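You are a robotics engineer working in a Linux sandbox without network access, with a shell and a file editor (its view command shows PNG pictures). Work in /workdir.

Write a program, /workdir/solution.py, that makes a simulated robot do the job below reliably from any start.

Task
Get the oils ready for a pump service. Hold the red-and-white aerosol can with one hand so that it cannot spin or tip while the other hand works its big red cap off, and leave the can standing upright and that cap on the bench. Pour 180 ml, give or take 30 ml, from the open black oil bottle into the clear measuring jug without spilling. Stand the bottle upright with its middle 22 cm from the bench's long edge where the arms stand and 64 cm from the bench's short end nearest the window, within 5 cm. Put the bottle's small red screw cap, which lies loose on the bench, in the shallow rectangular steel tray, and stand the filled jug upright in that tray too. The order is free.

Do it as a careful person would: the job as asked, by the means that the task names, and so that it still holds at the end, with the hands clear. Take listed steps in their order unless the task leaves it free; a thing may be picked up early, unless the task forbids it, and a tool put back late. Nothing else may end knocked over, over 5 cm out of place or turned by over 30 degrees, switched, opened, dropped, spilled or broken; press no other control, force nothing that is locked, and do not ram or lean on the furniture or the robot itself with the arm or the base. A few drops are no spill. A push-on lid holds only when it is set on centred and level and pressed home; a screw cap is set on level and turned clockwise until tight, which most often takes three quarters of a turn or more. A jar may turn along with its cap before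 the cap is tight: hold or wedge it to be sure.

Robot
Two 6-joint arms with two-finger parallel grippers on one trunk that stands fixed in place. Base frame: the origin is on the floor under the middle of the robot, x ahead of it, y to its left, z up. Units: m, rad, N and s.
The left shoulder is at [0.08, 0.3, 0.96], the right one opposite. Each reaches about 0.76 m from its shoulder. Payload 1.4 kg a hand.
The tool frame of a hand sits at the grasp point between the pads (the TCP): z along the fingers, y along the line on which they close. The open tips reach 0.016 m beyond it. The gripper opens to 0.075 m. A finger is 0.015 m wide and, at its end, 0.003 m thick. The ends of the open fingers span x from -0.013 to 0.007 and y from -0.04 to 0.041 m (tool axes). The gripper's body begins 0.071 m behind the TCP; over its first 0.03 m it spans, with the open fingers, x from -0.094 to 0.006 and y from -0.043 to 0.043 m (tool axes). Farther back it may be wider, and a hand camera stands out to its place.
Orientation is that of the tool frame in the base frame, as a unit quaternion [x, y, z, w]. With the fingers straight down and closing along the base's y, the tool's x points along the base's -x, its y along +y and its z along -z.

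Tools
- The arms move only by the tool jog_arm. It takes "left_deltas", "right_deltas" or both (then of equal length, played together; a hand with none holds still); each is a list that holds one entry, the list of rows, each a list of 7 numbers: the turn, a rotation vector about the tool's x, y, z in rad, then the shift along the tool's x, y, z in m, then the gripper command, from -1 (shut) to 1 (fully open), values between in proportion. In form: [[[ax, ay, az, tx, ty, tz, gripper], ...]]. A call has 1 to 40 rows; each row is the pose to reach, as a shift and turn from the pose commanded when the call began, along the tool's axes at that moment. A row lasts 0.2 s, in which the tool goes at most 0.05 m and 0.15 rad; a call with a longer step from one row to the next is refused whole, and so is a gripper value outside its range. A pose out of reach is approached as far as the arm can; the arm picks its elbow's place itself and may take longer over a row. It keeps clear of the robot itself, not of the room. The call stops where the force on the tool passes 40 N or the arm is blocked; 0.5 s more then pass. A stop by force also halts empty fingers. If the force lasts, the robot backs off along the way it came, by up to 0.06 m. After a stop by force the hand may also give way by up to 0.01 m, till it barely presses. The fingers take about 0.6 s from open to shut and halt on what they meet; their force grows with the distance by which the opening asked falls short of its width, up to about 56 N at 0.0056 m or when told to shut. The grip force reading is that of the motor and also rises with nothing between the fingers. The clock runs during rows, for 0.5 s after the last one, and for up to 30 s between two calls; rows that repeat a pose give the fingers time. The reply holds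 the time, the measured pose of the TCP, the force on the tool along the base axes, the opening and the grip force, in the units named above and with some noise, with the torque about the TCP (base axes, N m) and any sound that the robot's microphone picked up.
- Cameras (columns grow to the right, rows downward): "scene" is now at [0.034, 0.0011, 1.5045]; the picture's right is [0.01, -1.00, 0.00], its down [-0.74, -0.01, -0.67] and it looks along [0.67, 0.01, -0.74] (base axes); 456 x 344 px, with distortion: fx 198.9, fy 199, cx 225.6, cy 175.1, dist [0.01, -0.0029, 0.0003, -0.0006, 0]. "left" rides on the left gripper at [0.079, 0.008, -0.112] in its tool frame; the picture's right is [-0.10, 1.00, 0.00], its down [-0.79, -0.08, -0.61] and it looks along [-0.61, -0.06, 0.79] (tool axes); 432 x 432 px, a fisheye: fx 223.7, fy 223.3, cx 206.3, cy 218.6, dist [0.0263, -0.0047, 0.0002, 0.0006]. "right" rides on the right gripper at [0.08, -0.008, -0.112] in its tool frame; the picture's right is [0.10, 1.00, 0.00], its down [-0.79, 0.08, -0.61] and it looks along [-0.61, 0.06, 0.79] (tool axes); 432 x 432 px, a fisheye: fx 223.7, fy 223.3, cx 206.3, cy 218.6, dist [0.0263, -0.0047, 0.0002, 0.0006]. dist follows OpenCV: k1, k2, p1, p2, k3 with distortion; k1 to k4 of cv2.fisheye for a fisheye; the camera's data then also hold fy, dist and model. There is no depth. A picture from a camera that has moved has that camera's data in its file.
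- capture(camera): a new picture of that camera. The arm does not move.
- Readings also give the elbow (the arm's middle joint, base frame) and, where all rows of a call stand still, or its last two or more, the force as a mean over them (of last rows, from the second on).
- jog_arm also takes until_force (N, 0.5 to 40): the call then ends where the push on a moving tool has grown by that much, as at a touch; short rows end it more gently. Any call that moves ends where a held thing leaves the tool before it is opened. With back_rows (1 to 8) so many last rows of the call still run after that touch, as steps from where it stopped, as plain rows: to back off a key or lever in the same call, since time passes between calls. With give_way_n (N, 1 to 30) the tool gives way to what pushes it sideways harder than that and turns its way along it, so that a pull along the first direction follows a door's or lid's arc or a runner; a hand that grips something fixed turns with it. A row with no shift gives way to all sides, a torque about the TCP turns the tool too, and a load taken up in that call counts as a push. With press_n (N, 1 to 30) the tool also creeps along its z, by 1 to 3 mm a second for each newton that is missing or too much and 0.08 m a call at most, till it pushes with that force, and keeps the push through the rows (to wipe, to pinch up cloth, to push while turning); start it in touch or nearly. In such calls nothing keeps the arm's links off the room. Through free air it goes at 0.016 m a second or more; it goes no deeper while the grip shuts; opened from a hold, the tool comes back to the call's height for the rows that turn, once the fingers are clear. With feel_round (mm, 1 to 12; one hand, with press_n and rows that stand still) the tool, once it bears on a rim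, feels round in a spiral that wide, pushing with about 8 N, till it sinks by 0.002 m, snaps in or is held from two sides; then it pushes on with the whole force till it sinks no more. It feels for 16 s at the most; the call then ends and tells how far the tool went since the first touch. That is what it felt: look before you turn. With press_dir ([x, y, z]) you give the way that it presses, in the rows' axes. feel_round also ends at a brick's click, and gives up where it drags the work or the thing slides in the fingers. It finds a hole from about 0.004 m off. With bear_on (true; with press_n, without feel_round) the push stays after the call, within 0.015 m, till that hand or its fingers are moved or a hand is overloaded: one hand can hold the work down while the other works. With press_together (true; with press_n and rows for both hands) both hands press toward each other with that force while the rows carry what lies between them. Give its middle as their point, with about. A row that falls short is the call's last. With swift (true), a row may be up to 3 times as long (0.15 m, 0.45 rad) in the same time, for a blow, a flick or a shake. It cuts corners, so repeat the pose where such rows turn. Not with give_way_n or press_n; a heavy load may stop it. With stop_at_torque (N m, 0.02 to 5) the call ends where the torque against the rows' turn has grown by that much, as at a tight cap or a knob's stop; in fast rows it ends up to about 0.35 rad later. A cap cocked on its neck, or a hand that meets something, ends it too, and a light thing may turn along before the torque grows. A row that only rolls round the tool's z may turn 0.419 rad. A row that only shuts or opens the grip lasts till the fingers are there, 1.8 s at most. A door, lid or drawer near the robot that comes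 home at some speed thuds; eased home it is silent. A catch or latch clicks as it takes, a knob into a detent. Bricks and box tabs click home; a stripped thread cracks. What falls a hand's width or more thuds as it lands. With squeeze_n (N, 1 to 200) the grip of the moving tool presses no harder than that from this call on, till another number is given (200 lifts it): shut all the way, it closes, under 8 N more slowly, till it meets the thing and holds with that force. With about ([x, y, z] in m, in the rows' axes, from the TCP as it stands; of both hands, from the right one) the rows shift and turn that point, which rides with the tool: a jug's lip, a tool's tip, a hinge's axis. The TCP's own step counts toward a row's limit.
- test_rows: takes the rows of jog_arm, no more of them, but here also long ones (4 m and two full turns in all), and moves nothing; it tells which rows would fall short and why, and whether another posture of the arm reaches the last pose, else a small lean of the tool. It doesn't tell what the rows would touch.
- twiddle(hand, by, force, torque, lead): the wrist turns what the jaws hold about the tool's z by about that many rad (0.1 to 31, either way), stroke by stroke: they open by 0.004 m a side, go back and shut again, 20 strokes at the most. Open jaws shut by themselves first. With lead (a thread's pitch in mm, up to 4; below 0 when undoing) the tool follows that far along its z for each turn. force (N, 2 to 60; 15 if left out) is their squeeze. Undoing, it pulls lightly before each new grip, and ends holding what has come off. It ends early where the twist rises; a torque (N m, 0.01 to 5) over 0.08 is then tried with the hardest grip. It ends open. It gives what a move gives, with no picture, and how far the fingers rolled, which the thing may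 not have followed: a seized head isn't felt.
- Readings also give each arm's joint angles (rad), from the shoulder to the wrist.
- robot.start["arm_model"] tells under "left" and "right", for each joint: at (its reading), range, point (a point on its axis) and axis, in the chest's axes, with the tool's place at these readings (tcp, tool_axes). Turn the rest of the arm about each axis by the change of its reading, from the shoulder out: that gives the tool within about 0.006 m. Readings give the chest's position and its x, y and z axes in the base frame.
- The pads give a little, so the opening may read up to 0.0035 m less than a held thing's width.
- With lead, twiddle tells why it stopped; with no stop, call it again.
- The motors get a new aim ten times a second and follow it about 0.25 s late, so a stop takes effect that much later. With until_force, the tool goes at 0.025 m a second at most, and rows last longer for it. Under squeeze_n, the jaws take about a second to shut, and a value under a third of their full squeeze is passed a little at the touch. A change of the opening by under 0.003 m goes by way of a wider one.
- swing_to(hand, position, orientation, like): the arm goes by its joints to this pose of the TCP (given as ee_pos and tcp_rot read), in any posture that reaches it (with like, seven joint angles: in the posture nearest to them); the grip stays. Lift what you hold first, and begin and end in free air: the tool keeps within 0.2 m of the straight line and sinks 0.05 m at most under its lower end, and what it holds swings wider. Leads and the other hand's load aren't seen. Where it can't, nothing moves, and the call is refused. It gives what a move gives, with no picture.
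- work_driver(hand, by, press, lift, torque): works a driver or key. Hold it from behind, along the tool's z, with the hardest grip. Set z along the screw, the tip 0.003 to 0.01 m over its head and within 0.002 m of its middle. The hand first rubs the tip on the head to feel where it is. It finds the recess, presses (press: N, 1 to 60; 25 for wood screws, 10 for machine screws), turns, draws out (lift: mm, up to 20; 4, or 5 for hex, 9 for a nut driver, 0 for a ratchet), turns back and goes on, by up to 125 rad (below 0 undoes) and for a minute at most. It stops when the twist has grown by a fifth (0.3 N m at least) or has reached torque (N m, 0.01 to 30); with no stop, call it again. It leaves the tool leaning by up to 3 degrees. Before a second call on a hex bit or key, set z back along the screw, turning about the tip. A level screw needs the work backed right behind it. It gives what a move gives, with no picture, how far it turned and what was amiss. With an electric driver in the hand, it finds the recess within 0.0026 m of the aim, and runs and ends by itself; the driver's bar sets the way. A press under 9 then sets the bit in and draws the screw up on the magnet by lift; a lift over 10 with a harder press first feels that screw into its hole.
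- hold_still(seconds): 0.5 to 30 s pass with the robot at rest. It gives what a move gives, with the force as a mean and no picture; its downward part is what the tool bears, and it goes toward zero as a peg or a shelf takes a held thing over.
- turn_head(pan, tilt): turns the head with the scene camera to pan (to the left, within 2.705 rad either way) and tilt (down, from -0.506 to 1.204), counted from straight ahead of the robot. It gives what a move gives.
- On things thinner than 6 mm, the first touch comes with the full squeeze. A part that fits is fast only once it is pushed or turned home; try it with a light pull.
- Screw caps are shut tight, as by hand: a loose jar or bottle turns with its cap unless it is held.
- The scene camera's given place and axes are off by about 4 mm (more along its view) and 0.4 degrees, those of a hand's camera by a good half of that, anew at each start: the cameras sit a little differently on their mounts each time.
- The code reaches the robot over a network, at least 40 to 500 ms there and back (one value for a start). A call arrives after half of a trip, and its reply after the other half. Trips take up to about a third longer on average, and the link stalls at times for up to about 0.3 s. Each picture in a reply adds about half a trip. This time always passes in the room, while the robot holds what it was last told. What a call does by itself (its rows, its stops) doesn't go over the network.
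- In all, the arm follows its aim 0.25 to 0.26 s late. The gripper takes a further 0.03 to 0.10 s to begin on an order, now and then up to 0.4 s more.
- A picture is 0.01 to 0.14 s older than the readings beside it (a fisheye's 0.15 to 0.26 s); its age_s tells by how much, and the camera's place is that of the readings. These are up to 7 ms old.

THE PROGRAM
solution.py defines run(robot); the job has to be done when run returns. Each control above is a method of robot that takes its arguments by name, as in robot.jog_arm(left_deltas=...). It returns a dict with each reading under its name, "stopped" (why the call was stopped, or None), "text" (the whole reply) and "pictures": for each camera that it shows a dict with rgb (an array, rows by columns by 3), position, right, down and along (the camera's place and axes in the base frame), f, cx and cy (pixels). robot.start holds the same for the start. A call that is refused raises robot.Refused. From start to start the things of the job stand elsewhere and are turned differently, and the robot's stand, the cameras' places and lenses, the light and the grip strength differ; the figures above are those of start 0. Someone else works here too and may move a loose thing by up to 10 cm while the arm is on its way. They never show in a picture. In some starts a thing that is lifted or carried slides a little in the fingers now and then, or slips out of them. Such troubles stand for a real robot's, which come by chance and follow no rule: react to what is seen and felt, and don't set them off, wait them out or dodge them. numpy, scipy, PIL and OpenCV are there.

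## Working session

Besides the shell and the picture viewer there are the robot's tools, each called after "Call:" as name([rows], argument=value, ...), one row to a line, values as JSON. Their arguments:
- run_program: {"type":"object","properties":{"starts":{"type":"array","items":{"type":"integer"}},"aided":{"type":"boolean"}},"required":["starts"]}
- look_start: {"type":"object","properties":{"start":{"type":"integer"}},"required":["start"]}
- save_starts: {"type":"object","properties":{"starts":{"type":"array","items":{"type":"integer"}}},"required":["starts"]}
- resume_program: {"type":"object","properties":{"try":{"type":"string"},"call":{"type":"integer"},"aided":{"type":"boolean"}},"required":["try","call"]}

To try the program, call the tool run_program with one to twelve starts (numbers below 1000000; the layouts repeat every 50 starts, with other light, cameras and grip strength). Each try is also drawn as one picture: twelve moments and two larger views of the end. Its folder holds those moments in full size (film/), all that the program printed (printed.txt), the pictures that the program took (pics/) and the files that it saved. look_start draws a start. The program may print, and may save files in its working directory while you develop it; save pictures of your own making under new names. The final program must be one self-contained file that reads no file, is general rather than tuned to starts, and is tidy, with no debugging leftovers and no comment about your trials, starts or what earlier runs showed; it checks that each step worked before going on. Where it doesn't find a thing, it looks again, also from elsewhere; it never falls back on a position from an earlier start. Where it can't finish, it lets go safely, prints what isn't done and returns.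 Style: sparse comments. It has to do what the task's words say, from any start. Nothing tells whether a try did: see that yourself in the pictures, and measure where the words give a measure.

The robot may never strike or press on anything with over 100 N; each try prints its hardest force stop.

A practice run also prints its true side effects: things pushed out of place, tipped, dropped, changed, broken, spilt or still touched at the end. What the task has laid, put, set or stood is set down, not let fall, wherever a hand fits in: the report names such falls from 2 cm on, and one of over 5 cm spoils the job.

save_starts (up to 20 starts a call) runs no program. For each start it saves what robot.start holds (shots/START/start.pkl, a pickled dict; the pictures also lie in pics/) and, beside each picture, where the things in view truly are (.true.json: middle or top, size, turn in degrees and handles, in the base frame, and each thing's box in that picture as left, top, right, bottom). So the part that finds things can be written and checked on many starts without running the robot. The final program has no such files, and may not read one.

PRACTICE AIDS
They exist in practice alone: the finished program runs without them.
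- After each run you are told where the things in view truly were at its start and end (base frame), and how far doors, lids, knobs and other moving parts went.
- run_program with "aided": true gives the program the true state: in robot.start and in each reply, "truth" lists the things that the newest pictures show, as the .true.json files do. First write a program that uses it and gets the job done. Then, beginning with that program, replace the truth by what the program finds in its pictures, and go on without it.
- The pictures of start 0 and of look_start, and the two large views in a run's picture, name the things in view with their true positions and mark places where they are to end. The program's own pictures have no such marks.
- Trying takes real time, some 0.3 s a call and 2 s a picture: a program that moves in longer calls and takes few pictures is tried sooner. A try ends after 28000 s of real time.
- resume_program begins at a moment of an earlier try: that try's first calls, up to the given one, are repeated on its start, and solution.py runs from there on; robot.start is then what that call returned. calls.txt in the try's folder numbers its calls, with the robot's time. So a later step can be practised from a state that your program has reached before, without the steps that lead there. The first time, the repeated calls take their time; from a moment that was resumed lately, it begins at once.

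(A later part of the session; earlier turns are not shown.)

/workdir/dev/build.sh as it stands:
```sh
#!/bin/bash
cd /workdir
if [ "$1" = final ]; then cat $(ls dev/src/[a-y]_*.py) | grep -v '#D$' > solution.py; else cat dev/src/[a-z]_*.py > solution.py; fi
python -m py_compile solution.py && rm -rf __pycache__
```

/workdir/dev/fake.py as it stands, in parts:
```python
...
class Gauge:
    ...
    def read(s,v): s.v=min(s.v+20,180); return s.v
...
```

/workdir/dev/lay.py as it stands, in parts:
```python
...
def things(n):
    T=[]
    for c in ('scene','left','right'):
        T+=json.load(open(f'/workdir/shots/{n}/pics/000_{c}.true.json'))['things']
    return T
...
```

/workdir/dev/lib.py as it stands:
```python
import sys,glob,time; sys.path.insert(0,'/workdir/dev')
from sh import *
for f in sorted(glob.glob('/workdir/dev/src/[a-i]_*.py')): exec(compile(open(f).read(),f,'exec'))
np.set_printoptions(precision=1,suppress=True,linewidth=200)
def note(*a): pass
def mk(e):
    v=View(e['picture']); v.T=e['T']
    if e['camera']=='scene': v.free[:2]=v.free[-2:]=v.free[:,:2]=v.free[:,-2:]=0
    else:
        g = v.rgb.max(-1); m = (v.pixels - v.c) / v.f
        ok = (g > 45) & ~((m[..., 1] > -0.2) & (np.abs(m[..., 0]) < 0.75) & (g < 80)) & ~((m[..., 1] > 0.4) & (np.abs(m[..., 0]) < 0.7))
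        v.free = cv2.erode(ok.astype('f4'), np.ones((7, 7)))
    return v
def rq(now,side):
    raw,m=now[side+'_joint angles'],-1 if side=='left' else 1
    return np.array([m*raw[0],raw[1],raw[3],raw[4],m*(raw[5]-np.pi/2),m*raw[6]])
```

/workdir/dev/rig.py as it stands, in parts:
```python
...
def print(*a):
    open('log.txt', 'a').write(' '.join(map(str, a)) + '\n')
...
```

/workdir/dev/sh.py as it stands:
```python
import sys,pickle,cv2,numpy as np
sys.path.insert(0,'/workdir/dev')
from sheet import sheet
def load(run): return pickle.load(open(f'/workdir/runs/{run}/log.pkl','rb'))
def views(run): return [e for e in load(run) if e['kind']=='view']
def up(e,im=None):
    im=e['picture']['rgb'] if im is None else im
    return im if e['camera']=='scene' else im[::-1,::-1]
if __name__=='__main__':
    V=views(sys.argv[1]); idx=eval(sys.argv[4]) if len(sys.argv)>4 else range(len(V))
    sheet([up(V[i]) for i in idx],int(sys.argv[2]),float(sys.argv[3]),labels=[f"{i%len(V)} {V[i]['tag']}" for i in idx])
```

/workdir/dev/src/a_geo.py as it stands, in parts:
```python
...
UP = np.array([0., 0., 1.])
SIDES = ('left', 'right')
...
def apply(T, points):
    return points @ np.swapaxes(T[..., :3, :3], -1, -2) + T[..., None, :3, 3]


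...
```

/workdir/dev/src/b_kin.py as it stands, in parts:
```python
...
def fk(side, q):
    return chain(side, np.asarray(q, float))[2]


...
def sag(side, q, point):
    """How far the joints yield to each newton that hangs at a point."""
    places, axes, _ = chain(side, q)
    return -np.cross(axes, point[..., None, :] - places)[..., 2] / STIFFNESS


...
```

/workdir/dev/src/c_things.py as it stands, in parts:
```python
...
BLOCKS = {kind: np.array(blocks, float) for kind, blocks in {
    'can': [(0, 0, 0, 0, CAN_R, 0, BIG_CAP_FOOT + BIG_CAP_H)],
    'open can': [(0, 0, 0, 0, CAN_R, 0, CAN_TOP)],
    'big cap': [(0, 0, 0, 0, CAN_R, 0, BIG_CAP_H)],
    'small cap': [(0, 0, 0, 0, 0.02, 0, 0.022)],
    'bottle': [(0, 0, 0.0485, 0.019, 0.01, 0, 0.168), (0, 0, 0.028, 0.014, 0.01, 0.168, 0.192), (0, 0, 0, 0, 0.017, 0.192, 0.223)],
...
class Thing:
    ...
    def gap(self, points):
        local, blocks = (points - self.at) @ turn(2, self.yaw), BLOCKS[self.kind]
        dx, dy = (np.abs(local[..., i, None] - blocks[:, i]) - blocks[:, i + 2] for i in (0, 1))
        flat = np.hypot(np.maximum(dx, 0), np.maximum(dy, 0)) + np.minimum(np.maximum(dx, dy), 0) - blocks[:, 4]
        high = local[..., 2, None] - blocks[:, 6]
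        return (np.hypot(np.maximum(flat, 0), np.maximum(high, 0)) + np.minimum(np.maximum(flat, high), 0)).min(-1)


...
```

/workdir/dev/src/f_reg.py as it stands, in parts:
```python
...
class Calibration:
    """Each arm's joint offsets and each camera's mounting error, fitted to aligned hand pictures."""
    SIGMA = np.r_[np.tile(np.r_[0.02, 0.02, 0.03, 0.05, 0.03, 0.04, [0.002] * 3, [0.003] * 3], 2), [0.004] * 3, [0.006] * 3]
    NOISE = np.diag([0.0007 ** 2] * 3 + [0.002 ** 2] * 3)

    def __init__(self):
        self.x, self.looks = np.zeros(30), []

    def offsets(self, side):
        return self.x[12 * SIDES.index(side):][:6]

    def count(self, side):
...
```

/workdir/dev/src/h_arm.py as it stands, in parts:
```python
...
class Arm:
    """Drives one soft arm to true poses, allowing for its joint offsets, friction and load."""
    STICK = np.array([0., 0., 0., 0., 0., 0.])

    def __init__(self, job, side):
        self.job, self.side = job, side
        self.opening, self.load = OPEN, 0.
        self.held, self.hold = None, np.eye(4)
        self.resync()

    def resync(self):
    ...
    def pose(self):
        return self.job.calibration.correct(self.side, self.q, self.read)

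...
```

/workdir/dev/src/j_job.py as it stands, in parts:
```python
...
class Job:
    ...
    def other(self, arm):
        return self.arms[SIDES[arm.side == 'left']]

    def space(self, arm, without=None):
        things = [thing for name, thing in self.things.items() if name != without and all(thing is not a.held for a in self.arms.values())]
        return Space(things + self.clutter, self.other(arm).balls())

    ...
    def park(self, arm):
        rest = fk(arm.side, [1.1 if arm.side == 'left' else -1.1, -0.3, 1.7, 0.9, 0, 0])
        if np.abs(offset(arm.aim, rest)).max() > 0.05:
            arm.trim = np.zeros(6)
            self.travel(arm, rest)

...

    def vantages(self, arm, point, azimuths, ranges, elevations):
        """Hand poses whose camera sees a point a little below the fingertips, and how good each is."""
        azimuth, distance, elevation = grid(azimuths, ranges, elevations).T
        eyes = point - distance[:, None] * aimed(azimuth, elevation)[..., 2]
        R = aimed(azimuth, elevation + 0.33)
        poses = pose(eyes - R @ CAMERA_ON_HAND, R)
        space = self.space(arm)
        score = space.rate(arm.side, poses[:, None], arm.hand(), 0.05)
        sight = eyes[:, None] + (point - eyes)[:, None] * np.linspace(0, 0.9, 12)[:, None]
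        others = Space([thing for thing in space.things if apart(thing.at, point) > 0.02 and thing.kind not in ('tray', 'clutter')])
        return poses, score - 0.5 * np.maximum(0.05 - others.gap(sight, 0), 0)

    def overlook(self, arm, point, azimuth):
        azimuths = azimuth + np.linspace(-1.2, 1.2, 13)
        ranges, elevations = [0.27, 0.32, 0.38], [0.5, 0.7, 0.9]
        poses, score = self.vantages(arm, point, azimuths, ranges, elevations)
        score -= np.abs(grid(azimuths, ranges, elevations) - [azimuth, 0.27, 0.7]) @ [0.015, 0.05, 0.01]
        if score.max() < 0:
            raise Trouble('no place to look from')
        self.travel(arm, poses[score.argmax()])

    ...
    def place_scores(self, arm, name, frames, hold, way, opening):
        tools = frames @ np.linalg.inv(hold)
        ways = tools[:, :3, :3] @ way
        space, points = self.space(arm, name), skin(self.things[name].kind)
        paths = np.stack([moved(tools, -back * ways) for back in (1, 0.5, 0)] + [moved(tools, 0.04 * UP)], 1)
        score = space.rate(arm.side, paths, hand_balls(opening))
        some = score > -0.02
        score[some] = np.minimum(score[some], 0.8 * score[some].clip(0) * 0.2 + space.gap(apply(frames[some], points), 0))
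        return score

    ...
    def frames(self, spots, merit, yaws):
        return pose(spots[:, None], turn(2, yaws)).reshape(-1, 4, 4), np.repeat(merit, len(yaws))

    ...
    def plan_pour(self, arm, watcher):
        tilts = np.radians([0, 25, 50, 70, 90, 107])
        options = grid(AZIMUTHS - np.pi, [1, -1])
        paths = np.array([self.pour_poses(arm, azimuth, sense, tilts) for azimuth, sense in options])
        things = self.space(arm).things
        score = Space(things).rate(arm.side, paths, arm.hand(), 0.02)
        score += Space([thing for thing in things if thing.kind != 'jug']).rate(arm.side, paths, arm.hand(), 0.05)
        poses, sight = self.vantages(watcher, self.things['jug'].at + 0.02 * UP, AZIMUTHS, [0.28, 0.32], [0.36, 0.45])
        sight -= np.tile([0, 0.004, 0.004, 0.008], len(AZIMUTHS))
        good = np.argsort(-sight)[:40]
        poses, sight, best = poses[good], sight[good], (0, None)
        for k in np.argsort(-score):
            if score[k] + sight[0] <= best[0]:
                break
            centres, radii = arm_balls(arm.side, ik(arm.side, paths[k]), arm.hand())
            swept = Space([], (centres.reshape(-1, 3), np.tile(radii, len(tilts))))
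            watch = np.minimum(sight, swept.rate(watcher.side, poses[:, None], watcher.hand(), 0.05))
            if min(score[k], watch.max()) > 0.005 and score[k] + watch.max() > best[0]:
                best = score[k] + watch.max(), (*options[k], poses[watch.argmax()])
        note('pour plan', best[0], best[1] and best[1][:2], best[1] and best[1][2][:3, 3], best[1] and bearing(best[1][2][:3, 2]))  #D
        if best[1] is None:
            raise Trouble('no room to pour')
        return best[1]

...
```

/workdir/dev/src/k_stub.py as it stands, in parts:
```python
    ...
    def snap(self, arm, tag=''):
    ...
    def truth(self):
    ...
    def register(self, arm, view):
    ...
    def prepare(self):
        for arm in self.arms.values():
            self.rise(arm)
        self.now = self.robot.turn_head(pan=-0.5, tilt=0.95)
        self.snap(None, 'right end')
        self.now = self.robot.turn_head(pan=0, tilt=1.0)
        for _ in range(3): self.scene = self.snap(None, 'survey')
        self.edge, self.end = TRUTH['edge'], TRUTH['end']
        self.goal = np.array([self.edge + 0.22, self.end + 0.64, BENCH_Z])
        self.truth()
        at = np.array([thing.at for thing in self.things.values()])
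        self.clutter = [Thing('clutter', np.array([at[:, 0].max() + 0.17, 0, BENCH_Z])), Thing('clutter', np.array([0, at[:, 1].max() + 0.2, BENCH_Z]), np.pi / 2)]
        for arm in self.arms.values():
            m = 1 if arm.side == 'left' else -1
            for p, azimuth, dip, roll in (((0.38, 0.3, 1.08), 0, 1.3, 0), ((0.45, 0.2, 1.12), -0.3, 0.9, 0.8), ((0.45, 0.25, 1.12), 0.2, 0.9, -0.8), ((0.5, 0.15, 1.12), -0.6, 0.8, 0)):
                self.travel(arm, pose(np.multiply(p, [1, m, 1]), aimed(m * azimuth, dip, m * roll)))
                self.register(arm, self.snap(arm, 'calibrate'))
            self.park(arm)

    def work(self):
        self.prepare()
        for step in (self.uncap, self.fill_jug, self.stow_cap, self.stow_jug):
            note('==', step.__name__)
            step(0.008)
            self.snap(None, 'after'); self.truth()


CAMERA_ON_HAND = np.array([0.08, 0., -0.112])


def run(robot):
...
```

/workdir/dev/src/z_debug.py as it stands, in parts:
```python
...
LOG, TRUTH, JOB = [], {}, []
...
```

View /workdir/v/a.png

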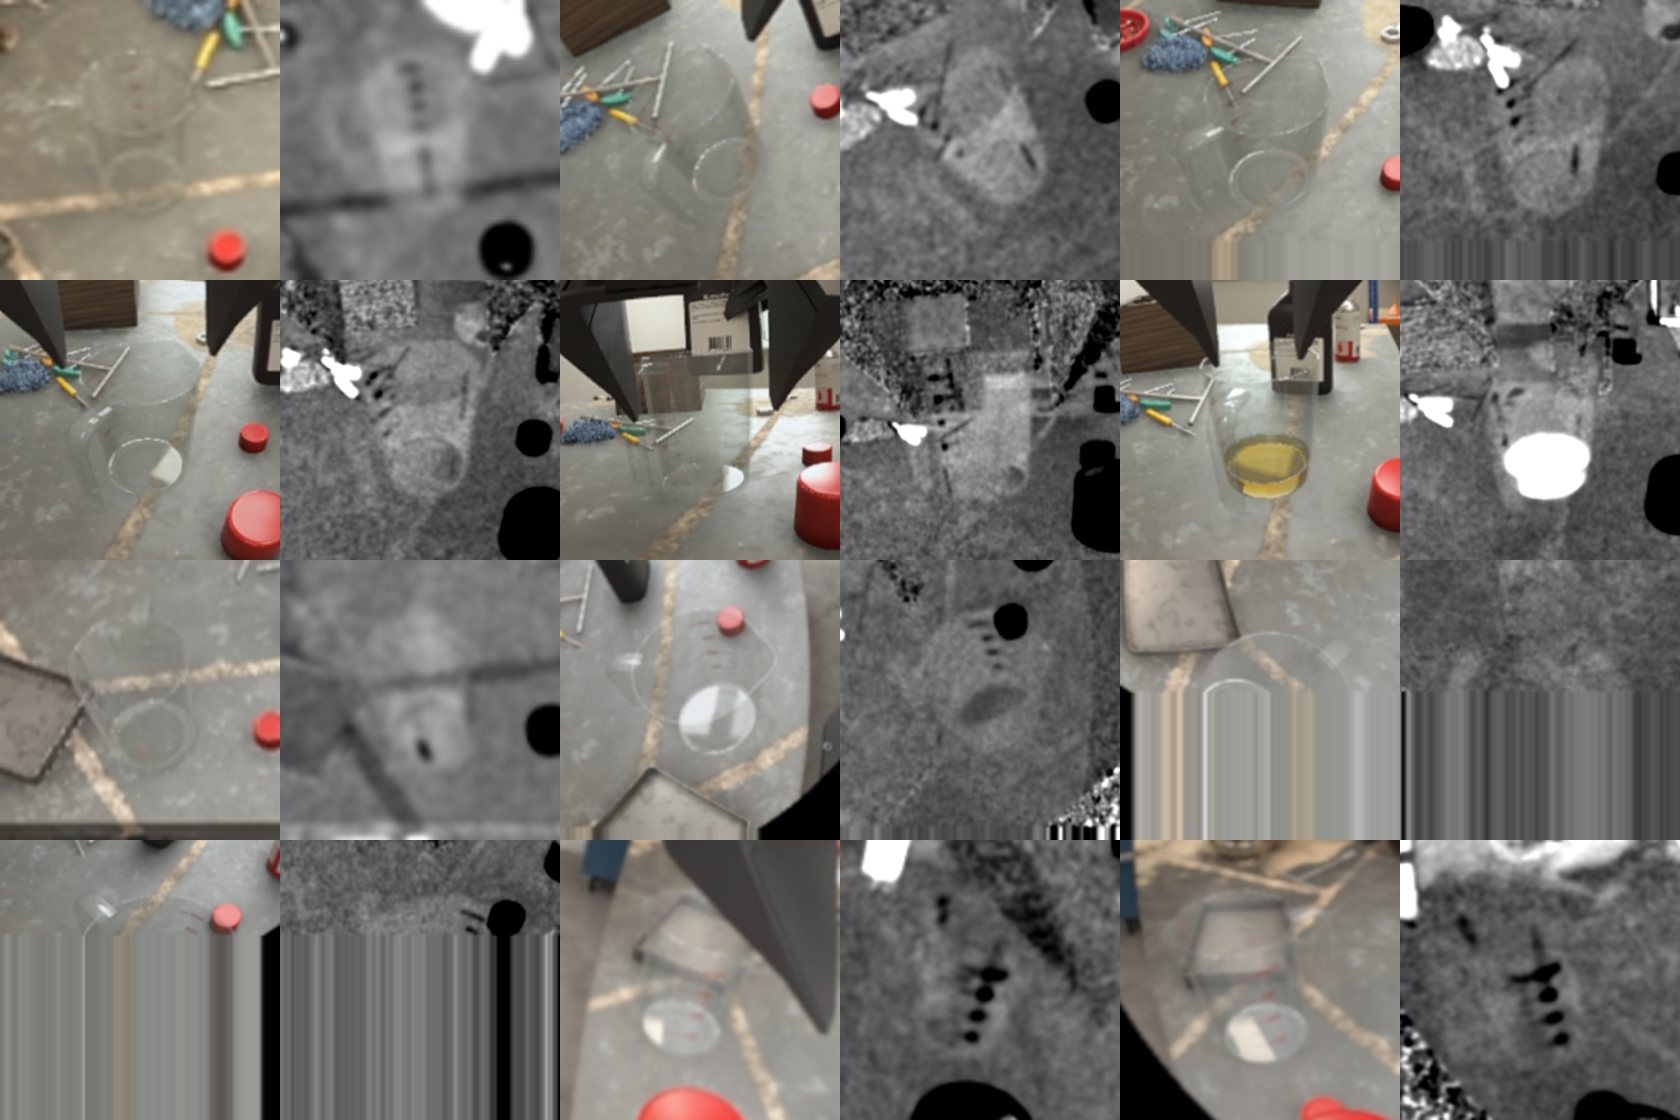

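```bash
cd /workdir && cat > dev/t22.py <<'E'
exec(open('/workdir/dev/lib.py').read())
import matplotlib; 
E
python -c "import matplotlib" 2>&1 | tail -1
cat > dev/t22.py <<'E'
exec(open('/workdir/dev/lib.py').read())
rows=[]
for run in sys.argv[1:]:
    H={s:[] for s in SIDES}
    for e in load(run):
        if e['kind']!='move': continue
        s=e['side']; H[s]+=list(e['commands']); h=np.array(H[s])
        if any(w in e['who'] for w in ('pull_cap','set_down','let_go','close')) or e['load']>0 and 0: continue
        D=[]
        for w in (.01,.02,.04,.08):
            p=np.zeros(6)
            for d in np.diff(h,axis=0): p=np.clip(p+d,-w/2,w/2)
            D.append(p/(w/2))
        T=fk(s,e['q']); c=apply(T@e['hold'],.07*UP[None])[0]
        rows.append((run,s,h[-1]-e['q']+e['load']*sag(s,e['q'],c),np.array(D),e['q'],e['held'],e['load'],e['who'][-1]))
for run in sys.argv[1:]:
  for s in SIDES:
    for loaded in (0,1):
        R=[r for r in rows if r[0]==run and r[1]==s and (r[6]>0)==loaded]
        if len(R)<8: continue
        lag=np.array([r[2] for r in R]); D=np.array([r[3] for r in R])
        out=[]
        for j in range(6):
            best=[]
            for k in range(4):
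                A=np.c_[D[:,k,j],np.ones(len(R))]; c=np.linalg.lstsq(A,lag[:,j],rcond=None)[0]; best.append((np.std(lag[:,j]-A@c),k,c))
            sd,k,c=min(best,key=lambda b:b[0]); out.append(f'k{k} {c[0]*1e3:5.1f}{c[1]*1e3:+5.1f} ({sd*1e3:4.1f}/{lag[:,j].std()*1e3:4.1f})')
        print(run,s[0],loaded,len(R),' | '.join(out))
E
python dev/t22.py 010_start0 010_start1; sed -n 1,110p runs/010_start0/log.txt | cut -c1-170
```

```text
ModuleNotFoundError: No module named 'matplotlib'
010_start0 l 0 37 k3   3.7 +1.7 ( 1.8/ 3.8) | k1   9.9 +0.7 ( 5.2/10.6) | k0   5.8 -1.2 ( 5.2/ 7.6) | k3   5.4 +0.4 ( 4.5/ 6.4) | k1   5.9 +3.5 ( 3.7/ 6.5) | k0   4.4 +1.6 ( 2.9/ 4.8)
010_start0 r 0 28 k0   3.4 +0.1 ( 2.2/ 3.9) | k1   9.2 -0.0 ( 3.1/ 9.2) | k3   7.6 -1.1 ( 3.3/ 7.8) | k2   9.6 -1.5 ( 5.5/10.0) | k3   5.7 +0.6 ( 5.6/ 7.6) | k0   4.7 -0.6 ( 3.0/ 5.0)
010_start0 r 1 35 k0   3.3 +2.1 ( 1.2/ 2.1) | k0  14.5 +6.1 ( 4.3/11.9) | k0   5.9 +6.4 ( 4.5/ 6.1) | k1  11.8-16.2 ( 8.4/11.6) | k1   5.5 -2.7 ( 3.1/ 4.2) | k0   1.8 +5.0 ( 5.2/ 5.5)
010_start1 l 0 31 k0   3.7 +0.3 ( 2.9/ 4.3) | k1  11.1 +3.7 (12.3/15.8) | k3  32.7+18.1 (87.9/91.9) | k0  22.0-15.4 (101.5/103.6) | k3   5.0 +0.3 ( 2.8/ 5.1) | k0   5.3 -0.9 ( 3.7/ 6.2)
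010_start1 r 0 38 k0   2.5 -1.1 ( 2.0/ 3.1) | k1  11.0 -1.0 ( 4.6/11.2) | k0   6.0 -0.6 ( 4.2/ 7.0) | k2   6.0 +1.4 ( 7.8/ 9.0) | k2   7.3 -0.7 ( 5.7/ 8.8) | k0   4.0 +0.9 ( 5.0/ 6.3)
010_start1 r 1 54 k0   1.9 -0.5 ( 1.0/ 1.5) | k1  12.1 +5.7 ( 6.7/10.1) | k0   3.3 +8.8 ( 6.8/ 7.3) | k1   3.1 -5.7 (16.2/16.3) | k2   7.2 -1.2 ( 8.4/10.2) | k0  -6.0 -5.4 (12.2/13.0)
   l rise.follow 3.8 [364.8 302.8 1121.9] e [-1.3 -0.2 1.3 -0.2 -0.6 -0.2] F (3.4 -1.4 3) w 0.0748  
   l travel.follow 8.8 [208.1 586.9 1119.6] e [-1.5 1.2 0.2 0.2 -0.2 0.5] F (0.8 0.4 1.9) w 0.0748  
   r rise.follow 12.5 [283.1 -525.2 1132.1] e [-1.4 -0.1 3.5 -0.3 -0.6 -0.0] F (2.4 -2.6 1.7) w 0.075  
   r travel.follow 16.3 [207.3 -587.3 1119.7] e [-0.7 -0.8 0.1 -0.2 -0.3 -0.2] F (-0.2 -1.7 3.2) w 0.075  
view 0 scene right end
view 1 scene survey
view 2 scene survey
view 3 scene survey
   l travel.follow 24.8 [379.7 300.6 1081.3] e [0.3 -0.6 -1.3 -0.1 0.4 -0.5] F (-5.3 1 -6.1) w 0.0748  
view 4 left calibrate
register left [3.1 2.9 2.5 -1.0 3.2 1.8]
   l travel.follow 30.8 [451.1 201.0 1116.7] e [-1.1 -1.0 3.3 -0.2 -0.6 -0.4] F (3.4 -1 2.3) w 0.0748  
view 5 left calibrate
register left [-1.3 1.3 -0.1 0.2 0.3 0.0]
   l travel.follow 37.7 [452.4 247.9 1117.8] e [-2.4 2.1 2.2 -0.3 -0.3 0.5] F (2.6 -1.1 2.3) w 0.0748  
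view 6 left calibrate
register left [-0.2 -2.1 0.6 -0.0 0.6 -0.3]
   l travel.follow 44.4 [499.6 152.7 1122.2] e [0.4 -2.7 -2.2 -0.1 0.2 -0.7] F (2.2 -1 2.8) w 0.0748  
view 7 left calibrate
register left [-1.8 -1.4 1.3 0.2 0.1 0.6]
   l travel.follow 52.8 [208.9 587.8 1119.8] e [-2.3 0.3 -0.0 0.1 -0.2 0.5] F (1.5 0.7 3.2) w 0.0748  
   r travel.follow 58.2 [379.2 -301.0 1080.1] e [0.8 1.0 -0.1 -0.1 0.4 0.2] F (-7.1 -0.4 -7.1) w 0.075  
view 8 right calibrate
register right [-5.2 -1.8 -2.0 1.1 -0.9 -1.0]
   r travel.follow 64.4 [449.4 -201.5 1114.9] e [0.6 1.5 5.1 0.1 -1.2 0.6] F (0.7 -0.2 -0.6) w 0.075  
view 9 right calibrate
register right [-2.3 5.9 1.3 -0.0 0.6 0.3]
   r travel.follow 71.8 [451.4 -248.3 1117.2] e [-1.4 -1.7 2.8 0.2 -0.3 -0.7] F (-0.4 0.1 -0.6) w 0.075  
view 10 right calibrate
register right [-3.7 -3.0 -1.1 0.0 0.0 0.6]
   r travel.follow 78.5 [497.0 -152.6 1121.1] e [3.0 2.6 -1.1 0.1 -0.0 0.6] F (-3.8 -1.9 -2.5) w 0.075  
view 11 right calibrate
register right [-1.8 0.9 0.9 -0.1 0.2 -0.4]
   r travel.follow 86.9 [208.5 -587.8 1119.5] e [-1.8 -0.3 0.3 -0.5 -0.2 -0.4] F (1 -2 0.5) w 0.075  
== uncap
grip can 0.0344 (right 9)
   r travel.follow 92.2 [454.8 -401.5 988.4] e [2.1 0.8 -1.3 0.1 -0.2 0.7] F (0.6 -0.4 1.1) w 0.075  
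view 12 right review
register right [1.1 -1.6 -0.1 0.1 -0.1 -0.1]
view 13 scene review
   r travel.follow 100.4 [478.1 -420.7 1033.8] e [-42.3 11.3 -151.1 3.0 -16.7 4.2] F (3.1 -1.4 1.3) w 0.075  
   r travel.follow 106.6 [437.1 -410.7 885.7] e [-1.2 1.3 -3.0 0.4 0.3 -0.1] F (-0.3 -0.7 2.7) w 0.075  
   r settle.wait 107.6 [435.6 -409.4 882.1] e [0.3 0.0 0.6 0.2 -0.0 -0.1] F (-0.2 -1.2 1.7) w 0.075  
view 14 right confirm can
   r reach.slide 109.6 [483.0 -388.2 882.4] e [3.6 -0.2 0.3 -0.2 0.3 -0.2] F (-3.6 0.5 2.1) w 0.075  
   r settle.wait 110.6 [486.6 -386.9 880.3] e [0.1 -1.5 2.3 -0.3 -0.6 0.1] F (-1.7 0.5 0.5) w 0.075  
   r settle.wait 111.6 [487.0 -387.9 881.0] e [-0.3 -0.5 1.7 -0.2 -0.4 0.3] F (-1.4 0.6 -1.1) w 0.075  
   r settle.wait 112.5 [486.8 -388.1 883.0] e [-0.2 -0.3 -0.3 0.0 0.1 -0.2] F (-0.4 0.1 1.4) w 0.075  
view 15 right confirm can
   r reach.slide 114.4 [527.8 -370.1 886.1] e [0.4 -1.0 -3.4 0.5 1.1 -1.0] F (-3.6 1.1 1.8) w 0.075  
   r settle.wait 115.4 [528.2 -370.4 883.6] e [0.1 -0.8 -0.9 -0.1 -0.1 -0.2] F (-3.4 0.2 1.2) w 0.075  
   r jaws.wait 116.9 [528.1 -369.9 883.6] e [0.1 -1.3 -0.9 -0.3 0.0 -0.4] F (-3.5 0 2.8) w 0.0658  
   r close.slide 118.7 [530.0 -371.8 885.9] e [-1.2 0.9 7.7 -0.5 -1.4 0.8] F (0.8 0.2 -7.3) w 0.0658  
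   r close.slide 119.9 [527.8 -370.9 901.2] e [1.1 -0.0 12.4 -0.9 -2.4 0.7] F (2.4 -1 -8) w 0.0658  
   r settle.wait 120.8 [529.2 -371.9 912.3] e [-0.4 1.0 1.4 -0.3 -0.7 0.5] F (1.5 0.1 -5) w 0.0658  
view 16 right lifted (can [3.9 -2.1 -0.6] tilt 2)
meet 0.02685 [380.0 40.0 870.0] 0.15
   r travel.follow 128.1 [456.2 -168.6 1160.9] e [-76.6 221.8 -188.1 -3.9 2.6 36.5] F (-2.9 1.6 -8.2) w 0.0658  
   r travel.follow 134.1 [381.1 53.8 985.8] e [-1.4 -0.6 -12.9 -0.4 0.9 0.4] F (2.9 1.9 -0.3) w 0.0658  
   r settle.wait 135 [379.1 53.2 971.7] e [0.5 -0.0 1.1 -0.3 0.1 0.1] F (-2.3 -1.2 -1.5) w 0.0658  
   l travel.follow 143 [377.6 162.2 1012.3] e [-1.5 -2.9 -1.1 -0.6 0.3 -0.7] F (3.6 1.2 1.4) w 0.0748  
   l settle.wait 144 [375.2 158.9 1010.7] e [0.9 0.4 0.5 -0.1 0.1 0.3] F (-1.9 0.1 -0.4) w 0.0748  
view 17 left spot cap (can [-0.2 1.7 -2.8] tilt 9)
cap seen [1.3 3.4 -3.3]
   l pull_cap.slide 145.8 [378.2 115.7 1011.8] e [0.4 2.4 2.6 0.5 -0.6 1.0] F (4.5 2.3 2.5) w 0.0748  
   l settle.wait 146.8 [378.1 117.9 1014.2] e [0.5 0.3 0.3 0.0 -0.5 0.1] F (4.3 0.9 1) w 0.0748  
view 18 left spot cap (can [-0.2 1.7 -2.7] tilt 9)
cap seen [0.0 0.0 0.0]
   l pull_cap.slide 148.7 [379.2 73.7 1019.4] e [0.5 -0.1 1.6 -0.1 -0.1 -0.1] F (4.6 0.8 0.4) w 0.0748  
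view 19 left at cap (can [-0.3 1.7 -2.7] tilt 9)
   l jaws.wait 150.3 [377.9 73.5 1019.1] e [1.8 0.2 1.9 -0.1 -0.5 -0.1] F (2.7 1 0.6) w 0.0651  
   l pull_cap.slide 152.3 [379.4 80.2 1034.4] e [0.2 -2.3 16.2 -2.3 -0.0 -0.1] F (-5.4 -1.8 -9.5) w 0.0651  
   r pull_cap.slide 153.9 [382.8 60.0 983.0] e [-3.1 -10.0 -32.0 -3.8 1.7 -0.3] F (1.1 2.8 5.4) w 0.0654  
   l pull_cap.slide 155.8 [380.2 81.5 1069.6] e [-0.8 0.8 10.7 -1.4 -0.4 0.0] F (0.2 -0.1 -2.7) w 0.0651  pop
   r pull_cap.slide 157.4 [377.5 49.0 932.1] e [2.4 -2.1 -2.8 -0.8 -0.0 -0.6] F (2.3 1.3 -0.9) w 0.0654  
view 20 left pulled (big cap [0.7 -2.0 1.3] tilt 8) (open can [-1.5 1.8 -2.3] tilt 10)
   l pull_cap.slide 159.5 [373.5 169.9 1067.2] e [3.5 1.5 0.1 -0.7 0.2 -0.2] F (-4.1 -2.2 -3.5) w 0.0651  
   l travel.follow 164.3 [287.7 388.5 1094.1] e [-81.1 199.6 25.7 1.4 6.4 72.3] F (1.7 1.2 1.6) w 0.0651  
   l travel.follow 168.8 [207.2 584.9 1117.4] e [-0.5 3.2 2.5 0.3 -0.3 0.6] F (-0.9 -1.8 -2.2) w 0.065  
place can 0.04 [531.0 -370.0 780.0]
   r travel.follow 175.2 [460.2 -168.8 1152.8] e [68.7 -202.1 -229.2 3.6 -3.0 -33.5] F (2.3 0.6 0.5) w 0.0654  
   r travel.follow 181.3 [527.6 -369.4 924.0] e [1.3 -1.5 -0.4 0.1 0.2 -0.6] F (0.5 -0.4 0) w 0.0654  
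   r settle.wait 182.3 [528.1 -370.8 921.5] e [0.8 -0.1 2.2 0.2 -0.1 0.0] F (-1.5 0.2 -1.1) w 0.0654  
   r settle.wait 183.2 [528.1 -370.9 921.6] e [0.8 -0.0 2.1 0.2 -0.1 0.0] F (-0.8 0.5 -2.3) w 0.0654  
   r settle.wait 184.2 [528.3 -370.6 922.3] e [0.6 -0.3 1.4 -0.6 -0.2 0.1] F (-1.2 -1.3 -2.3) w 0.0654  
view 21 right review (big cap [14.6 -6.6 -3.5] tilt 1) (open can [2.6 -3.5 0.4] tilt 2)
view 22 scene review (big cap [14.6 -6.6 -3.5] tilt 1) (open can [2.6 -3.5 0.4] tilt 2)
   r place.slide 185.8 [530.9 -372.1 899.4] e [-2.0 1.3 -3.8 -0.2 0.3 0.2] F (-0.2 -0.5 -0.4) w 0.0654  
   r settle.wait 186.7 [530.0 -371.5 896.9] e [-1.1 0.7 -1.3 -0.3 0.1 0.1] F (-0.3 -1.1 -1.4) w 0.0654  
   r set_down.slide 188.1 [529.6 -372.3 884.2] e [-0.7 1.4 -3.6 -0.2 0.5 0.1] F (-2.7 1.2 1.9) w 0.0654  
   r set_down.wait 189.2 [529.2 -371.5 883.2] e [-0.4 0.6 -2.6 0.2 0.7 -0.1] F (-0.2 0.3 3.9) w 0.0654  
view 23 right down (big cap [13.6 -6.7 -3.8] tilt 1) (open can [3.3 -2.3 0.4] tilt 1)
   r jaws.wait 191.8 [529.3 -371.2 883.5] e [-0.5 0.3 -2.9 0.2 0.9 -0.1] F (0.2 -0.5 -0.6) w 0.0752  
view 24 right released (big cap [13.8 -6.8 -3.6] tilt 1)
   r withdraw.slide 194.3 [436.2 -408.5 875.4] e [0.3 -0.6 5.2 -0.5 -0.4 0.3] F (1.1 1.1 -0.2) w 0.0752  
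   r travel.follow 199.3 [397.3 -591.4 981.3] e [-190.6 3.3 138.5 5.1 16.7 -38.8] F (-1.3 2 -3.5) w 0.0752  
   r travel.follow 204.1 [209.9 -589.4 1115.1] e [-3.3 1.2 4.8 -0.3 0.0 -0.5] F (0.6 1.5 -3.7) w 0.0752  
place big cap 0.02779 [450.0 110.0 780.0]
   l travel.follow 211.4 [444.9 118.0 847.1] e [0.8 -2.4 0.9 -0.1 -0.2 -0.6] F (-3.9 1.7 -0.4) w 0.065  
   l settle.wait 212.4 [446.0 116.2 848.5] e [-0.3 -0.7 -0.5 -0.1 0.2 -0.1] F (-3.6 0.8 1.1) w 0.065  
view 25 left review (big cap [7.7 -1.7 3.5] tilt 1)
view 26 scene review (big cap [7.7 -1.7 3.5] tilt 1)
   l place.slide 213.9 [449.2 114.4 825.5] e [-3.5 1.1 -5.5 -0.2 0.5 -0.1] F (-0.1 0.2 2.4) w 0.065  
   l settle.wait 214.9 [444.7 114.7 819.0] e [1.1 0.9 1.0 -0.2 0.0 0.3] F (-1.9 0.3 1.6) w 0.065  
   l set_down.slide 216.3 [445.8 115.3 805.0] e [-0.1 0.2 0.0 -0.2 -0.1 0.3] F (-0.5 -0.5 2.7) w 0.065  
   l set_down.wait 217.4 [445.7 115.4 805.0] e [0.0 0.1 0.0 -0.2 -0.1 0.3] F (0.3 -0.6 1.8) w 0.065  
view 27 left down (big cap [8.0 -2.9 4.0] tilt 1)
   l jaws.wait 219.1 [445.8 115.3 804.9] e [-0.1 0.3 0.1 0.2 0.2 0.4] F (0.4 -0.5 2.1) w 0.0752  
view 28 left released
   l withdraw.slide 221.2 [429.0 130.5 862.8] e [4.5 0.9 12.2 -0.0 -1.2 0.3] F (-0.3 -1.5 -2.8) w 0.0752  
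```

```bash
cd /workdir && python - <<'E'
import re
p='dev/src/h_arm.py'; s=open(p).read()
s=s.replace("STICK = np.array([0., 0., 0., 0., 0., 0.])","STICK = np.array([0.003, 0.01, 0.006, 0.006, 0.005, 0.004])"); open(p,'w').write(s)
p='dev/src/f_reg.py'; s=open(p).read()
s=s.replace("[0.004] * 3, [0.006] * 3]","[0.002] * 3, [0.002] * 3]").replace("NOISE = np.diag([0.0007 ** 2] * 3 + [0.002 ** 2] * 3)","NOISE = np.diag([0.0015 ** 2] * 3 + [0.004 ** 2] * 3)"); open(p,'w').write(s)
p='dev/src/j_job.py'; s=open(p).read()
s=s.replace("def vantages(self, arm, point, azimuths, ranges, elevations):","def vantages(self, arm, point, azimuths, ranges, elevations, below=0.45):").replace("elevation + 0.33)","elevation + below)").replace("[0.28, 0.32], [0.36, 0.45])","[0.28, 0.32], [0.36, 0.45], 0.33)")
s=s.replace("score[some] = np.minimum(score[some], 0.8 * score[some].clip(0) * 0.2 + space.gap(apply(frames[some], points), 0))","score[some] = np.minimum(score[some], 0.16 * score[some].clip(0) + space.gap(apply(frames[some], points), 0))")
open(p,'w').write(s)
p='dev/src/k_stub.py'; s=open(p).read()
s=s.replace("(((0.38, 0.3, 1.08), 0, 1.3, 0), ((0.45, 0.2, 1.12), -0.3, 0.9, 0.8), ((0.45, 0.25, 1.12), 0.2, 0.9, -0.8), ((0.5, 0.15, 1.12), -0.6, 0.8, 0))","(((0, 0.31, 1.07), 0, 1.25, 0), ((0.15, 0.25, 1.08), -1.3, 1.15, 0), ((0.02, 0.1, 1.08), -0.2, 1.2, 0))")
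s=s.replace("pose(np.multiply(p, [1, m, 1]), aimed","pose(np.multiply(p, [1, m, 1]) + [self.edge, 0, 0], aimed")
s=s.replace("""        self.prepare()
""","""        self.prepare()
        if SURVEY_ONLY:
            for side, name, az, el in (('left', 'tray', 0, .9), ('left', 'jug', -.2, .9), ('left', 'jug', -1.3, .8), ('left', 'small cap', -.8, .7), ('right', 'bottle', .2, .7), ('right', 'can', .3, .7)):
                arm, thing = self.arms[side], self.things[name]
                self.park(self.other(arm))
                self.overlook(arm, thing.at + 0.5 * BLOCKS[thing.kind][:, 6].max() * UP, az, el)
                self.register(arm, self.snap(arm, name))
                self.truth()
            return
""")
s=s.replace("CAMERA_ON_HAND = np","SURVEY_ONLY = True\nCAMERA_ON_HAND = np")
s=s.replace("""        self.edge, self.end = TRUTH""","""        self.scene.rgb = np.mean([e['picture']['rgb'] for e in LOG[-3:]], 0).astype('f4')
        self.edge, self.end = TRUTH""")
open(p,'w').write(s)
p='dev/src/j_job.py'; s=open(p).read()
s=s.replace("def overlook(self, arm, point, azimuth):","def overlook(self, arm, point, azimuth, elevation=0.7):").replace("[azimuth, 0.27, 0.7]) @ [0.015, 0.05, 0.01]","[azimuth, 0.27, elevation]) @ [0.015, 0.05, 0.02]").replace("[0.27, 0.32, 0.38], [0.5, 0.7, 0.9]","[0.27, 0.32, 0.38], [0.5, 0.65, 0.8, 0.95]")
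open(p,'w').write(s)
E
dev/build.sh
```

```text
(no output)
```

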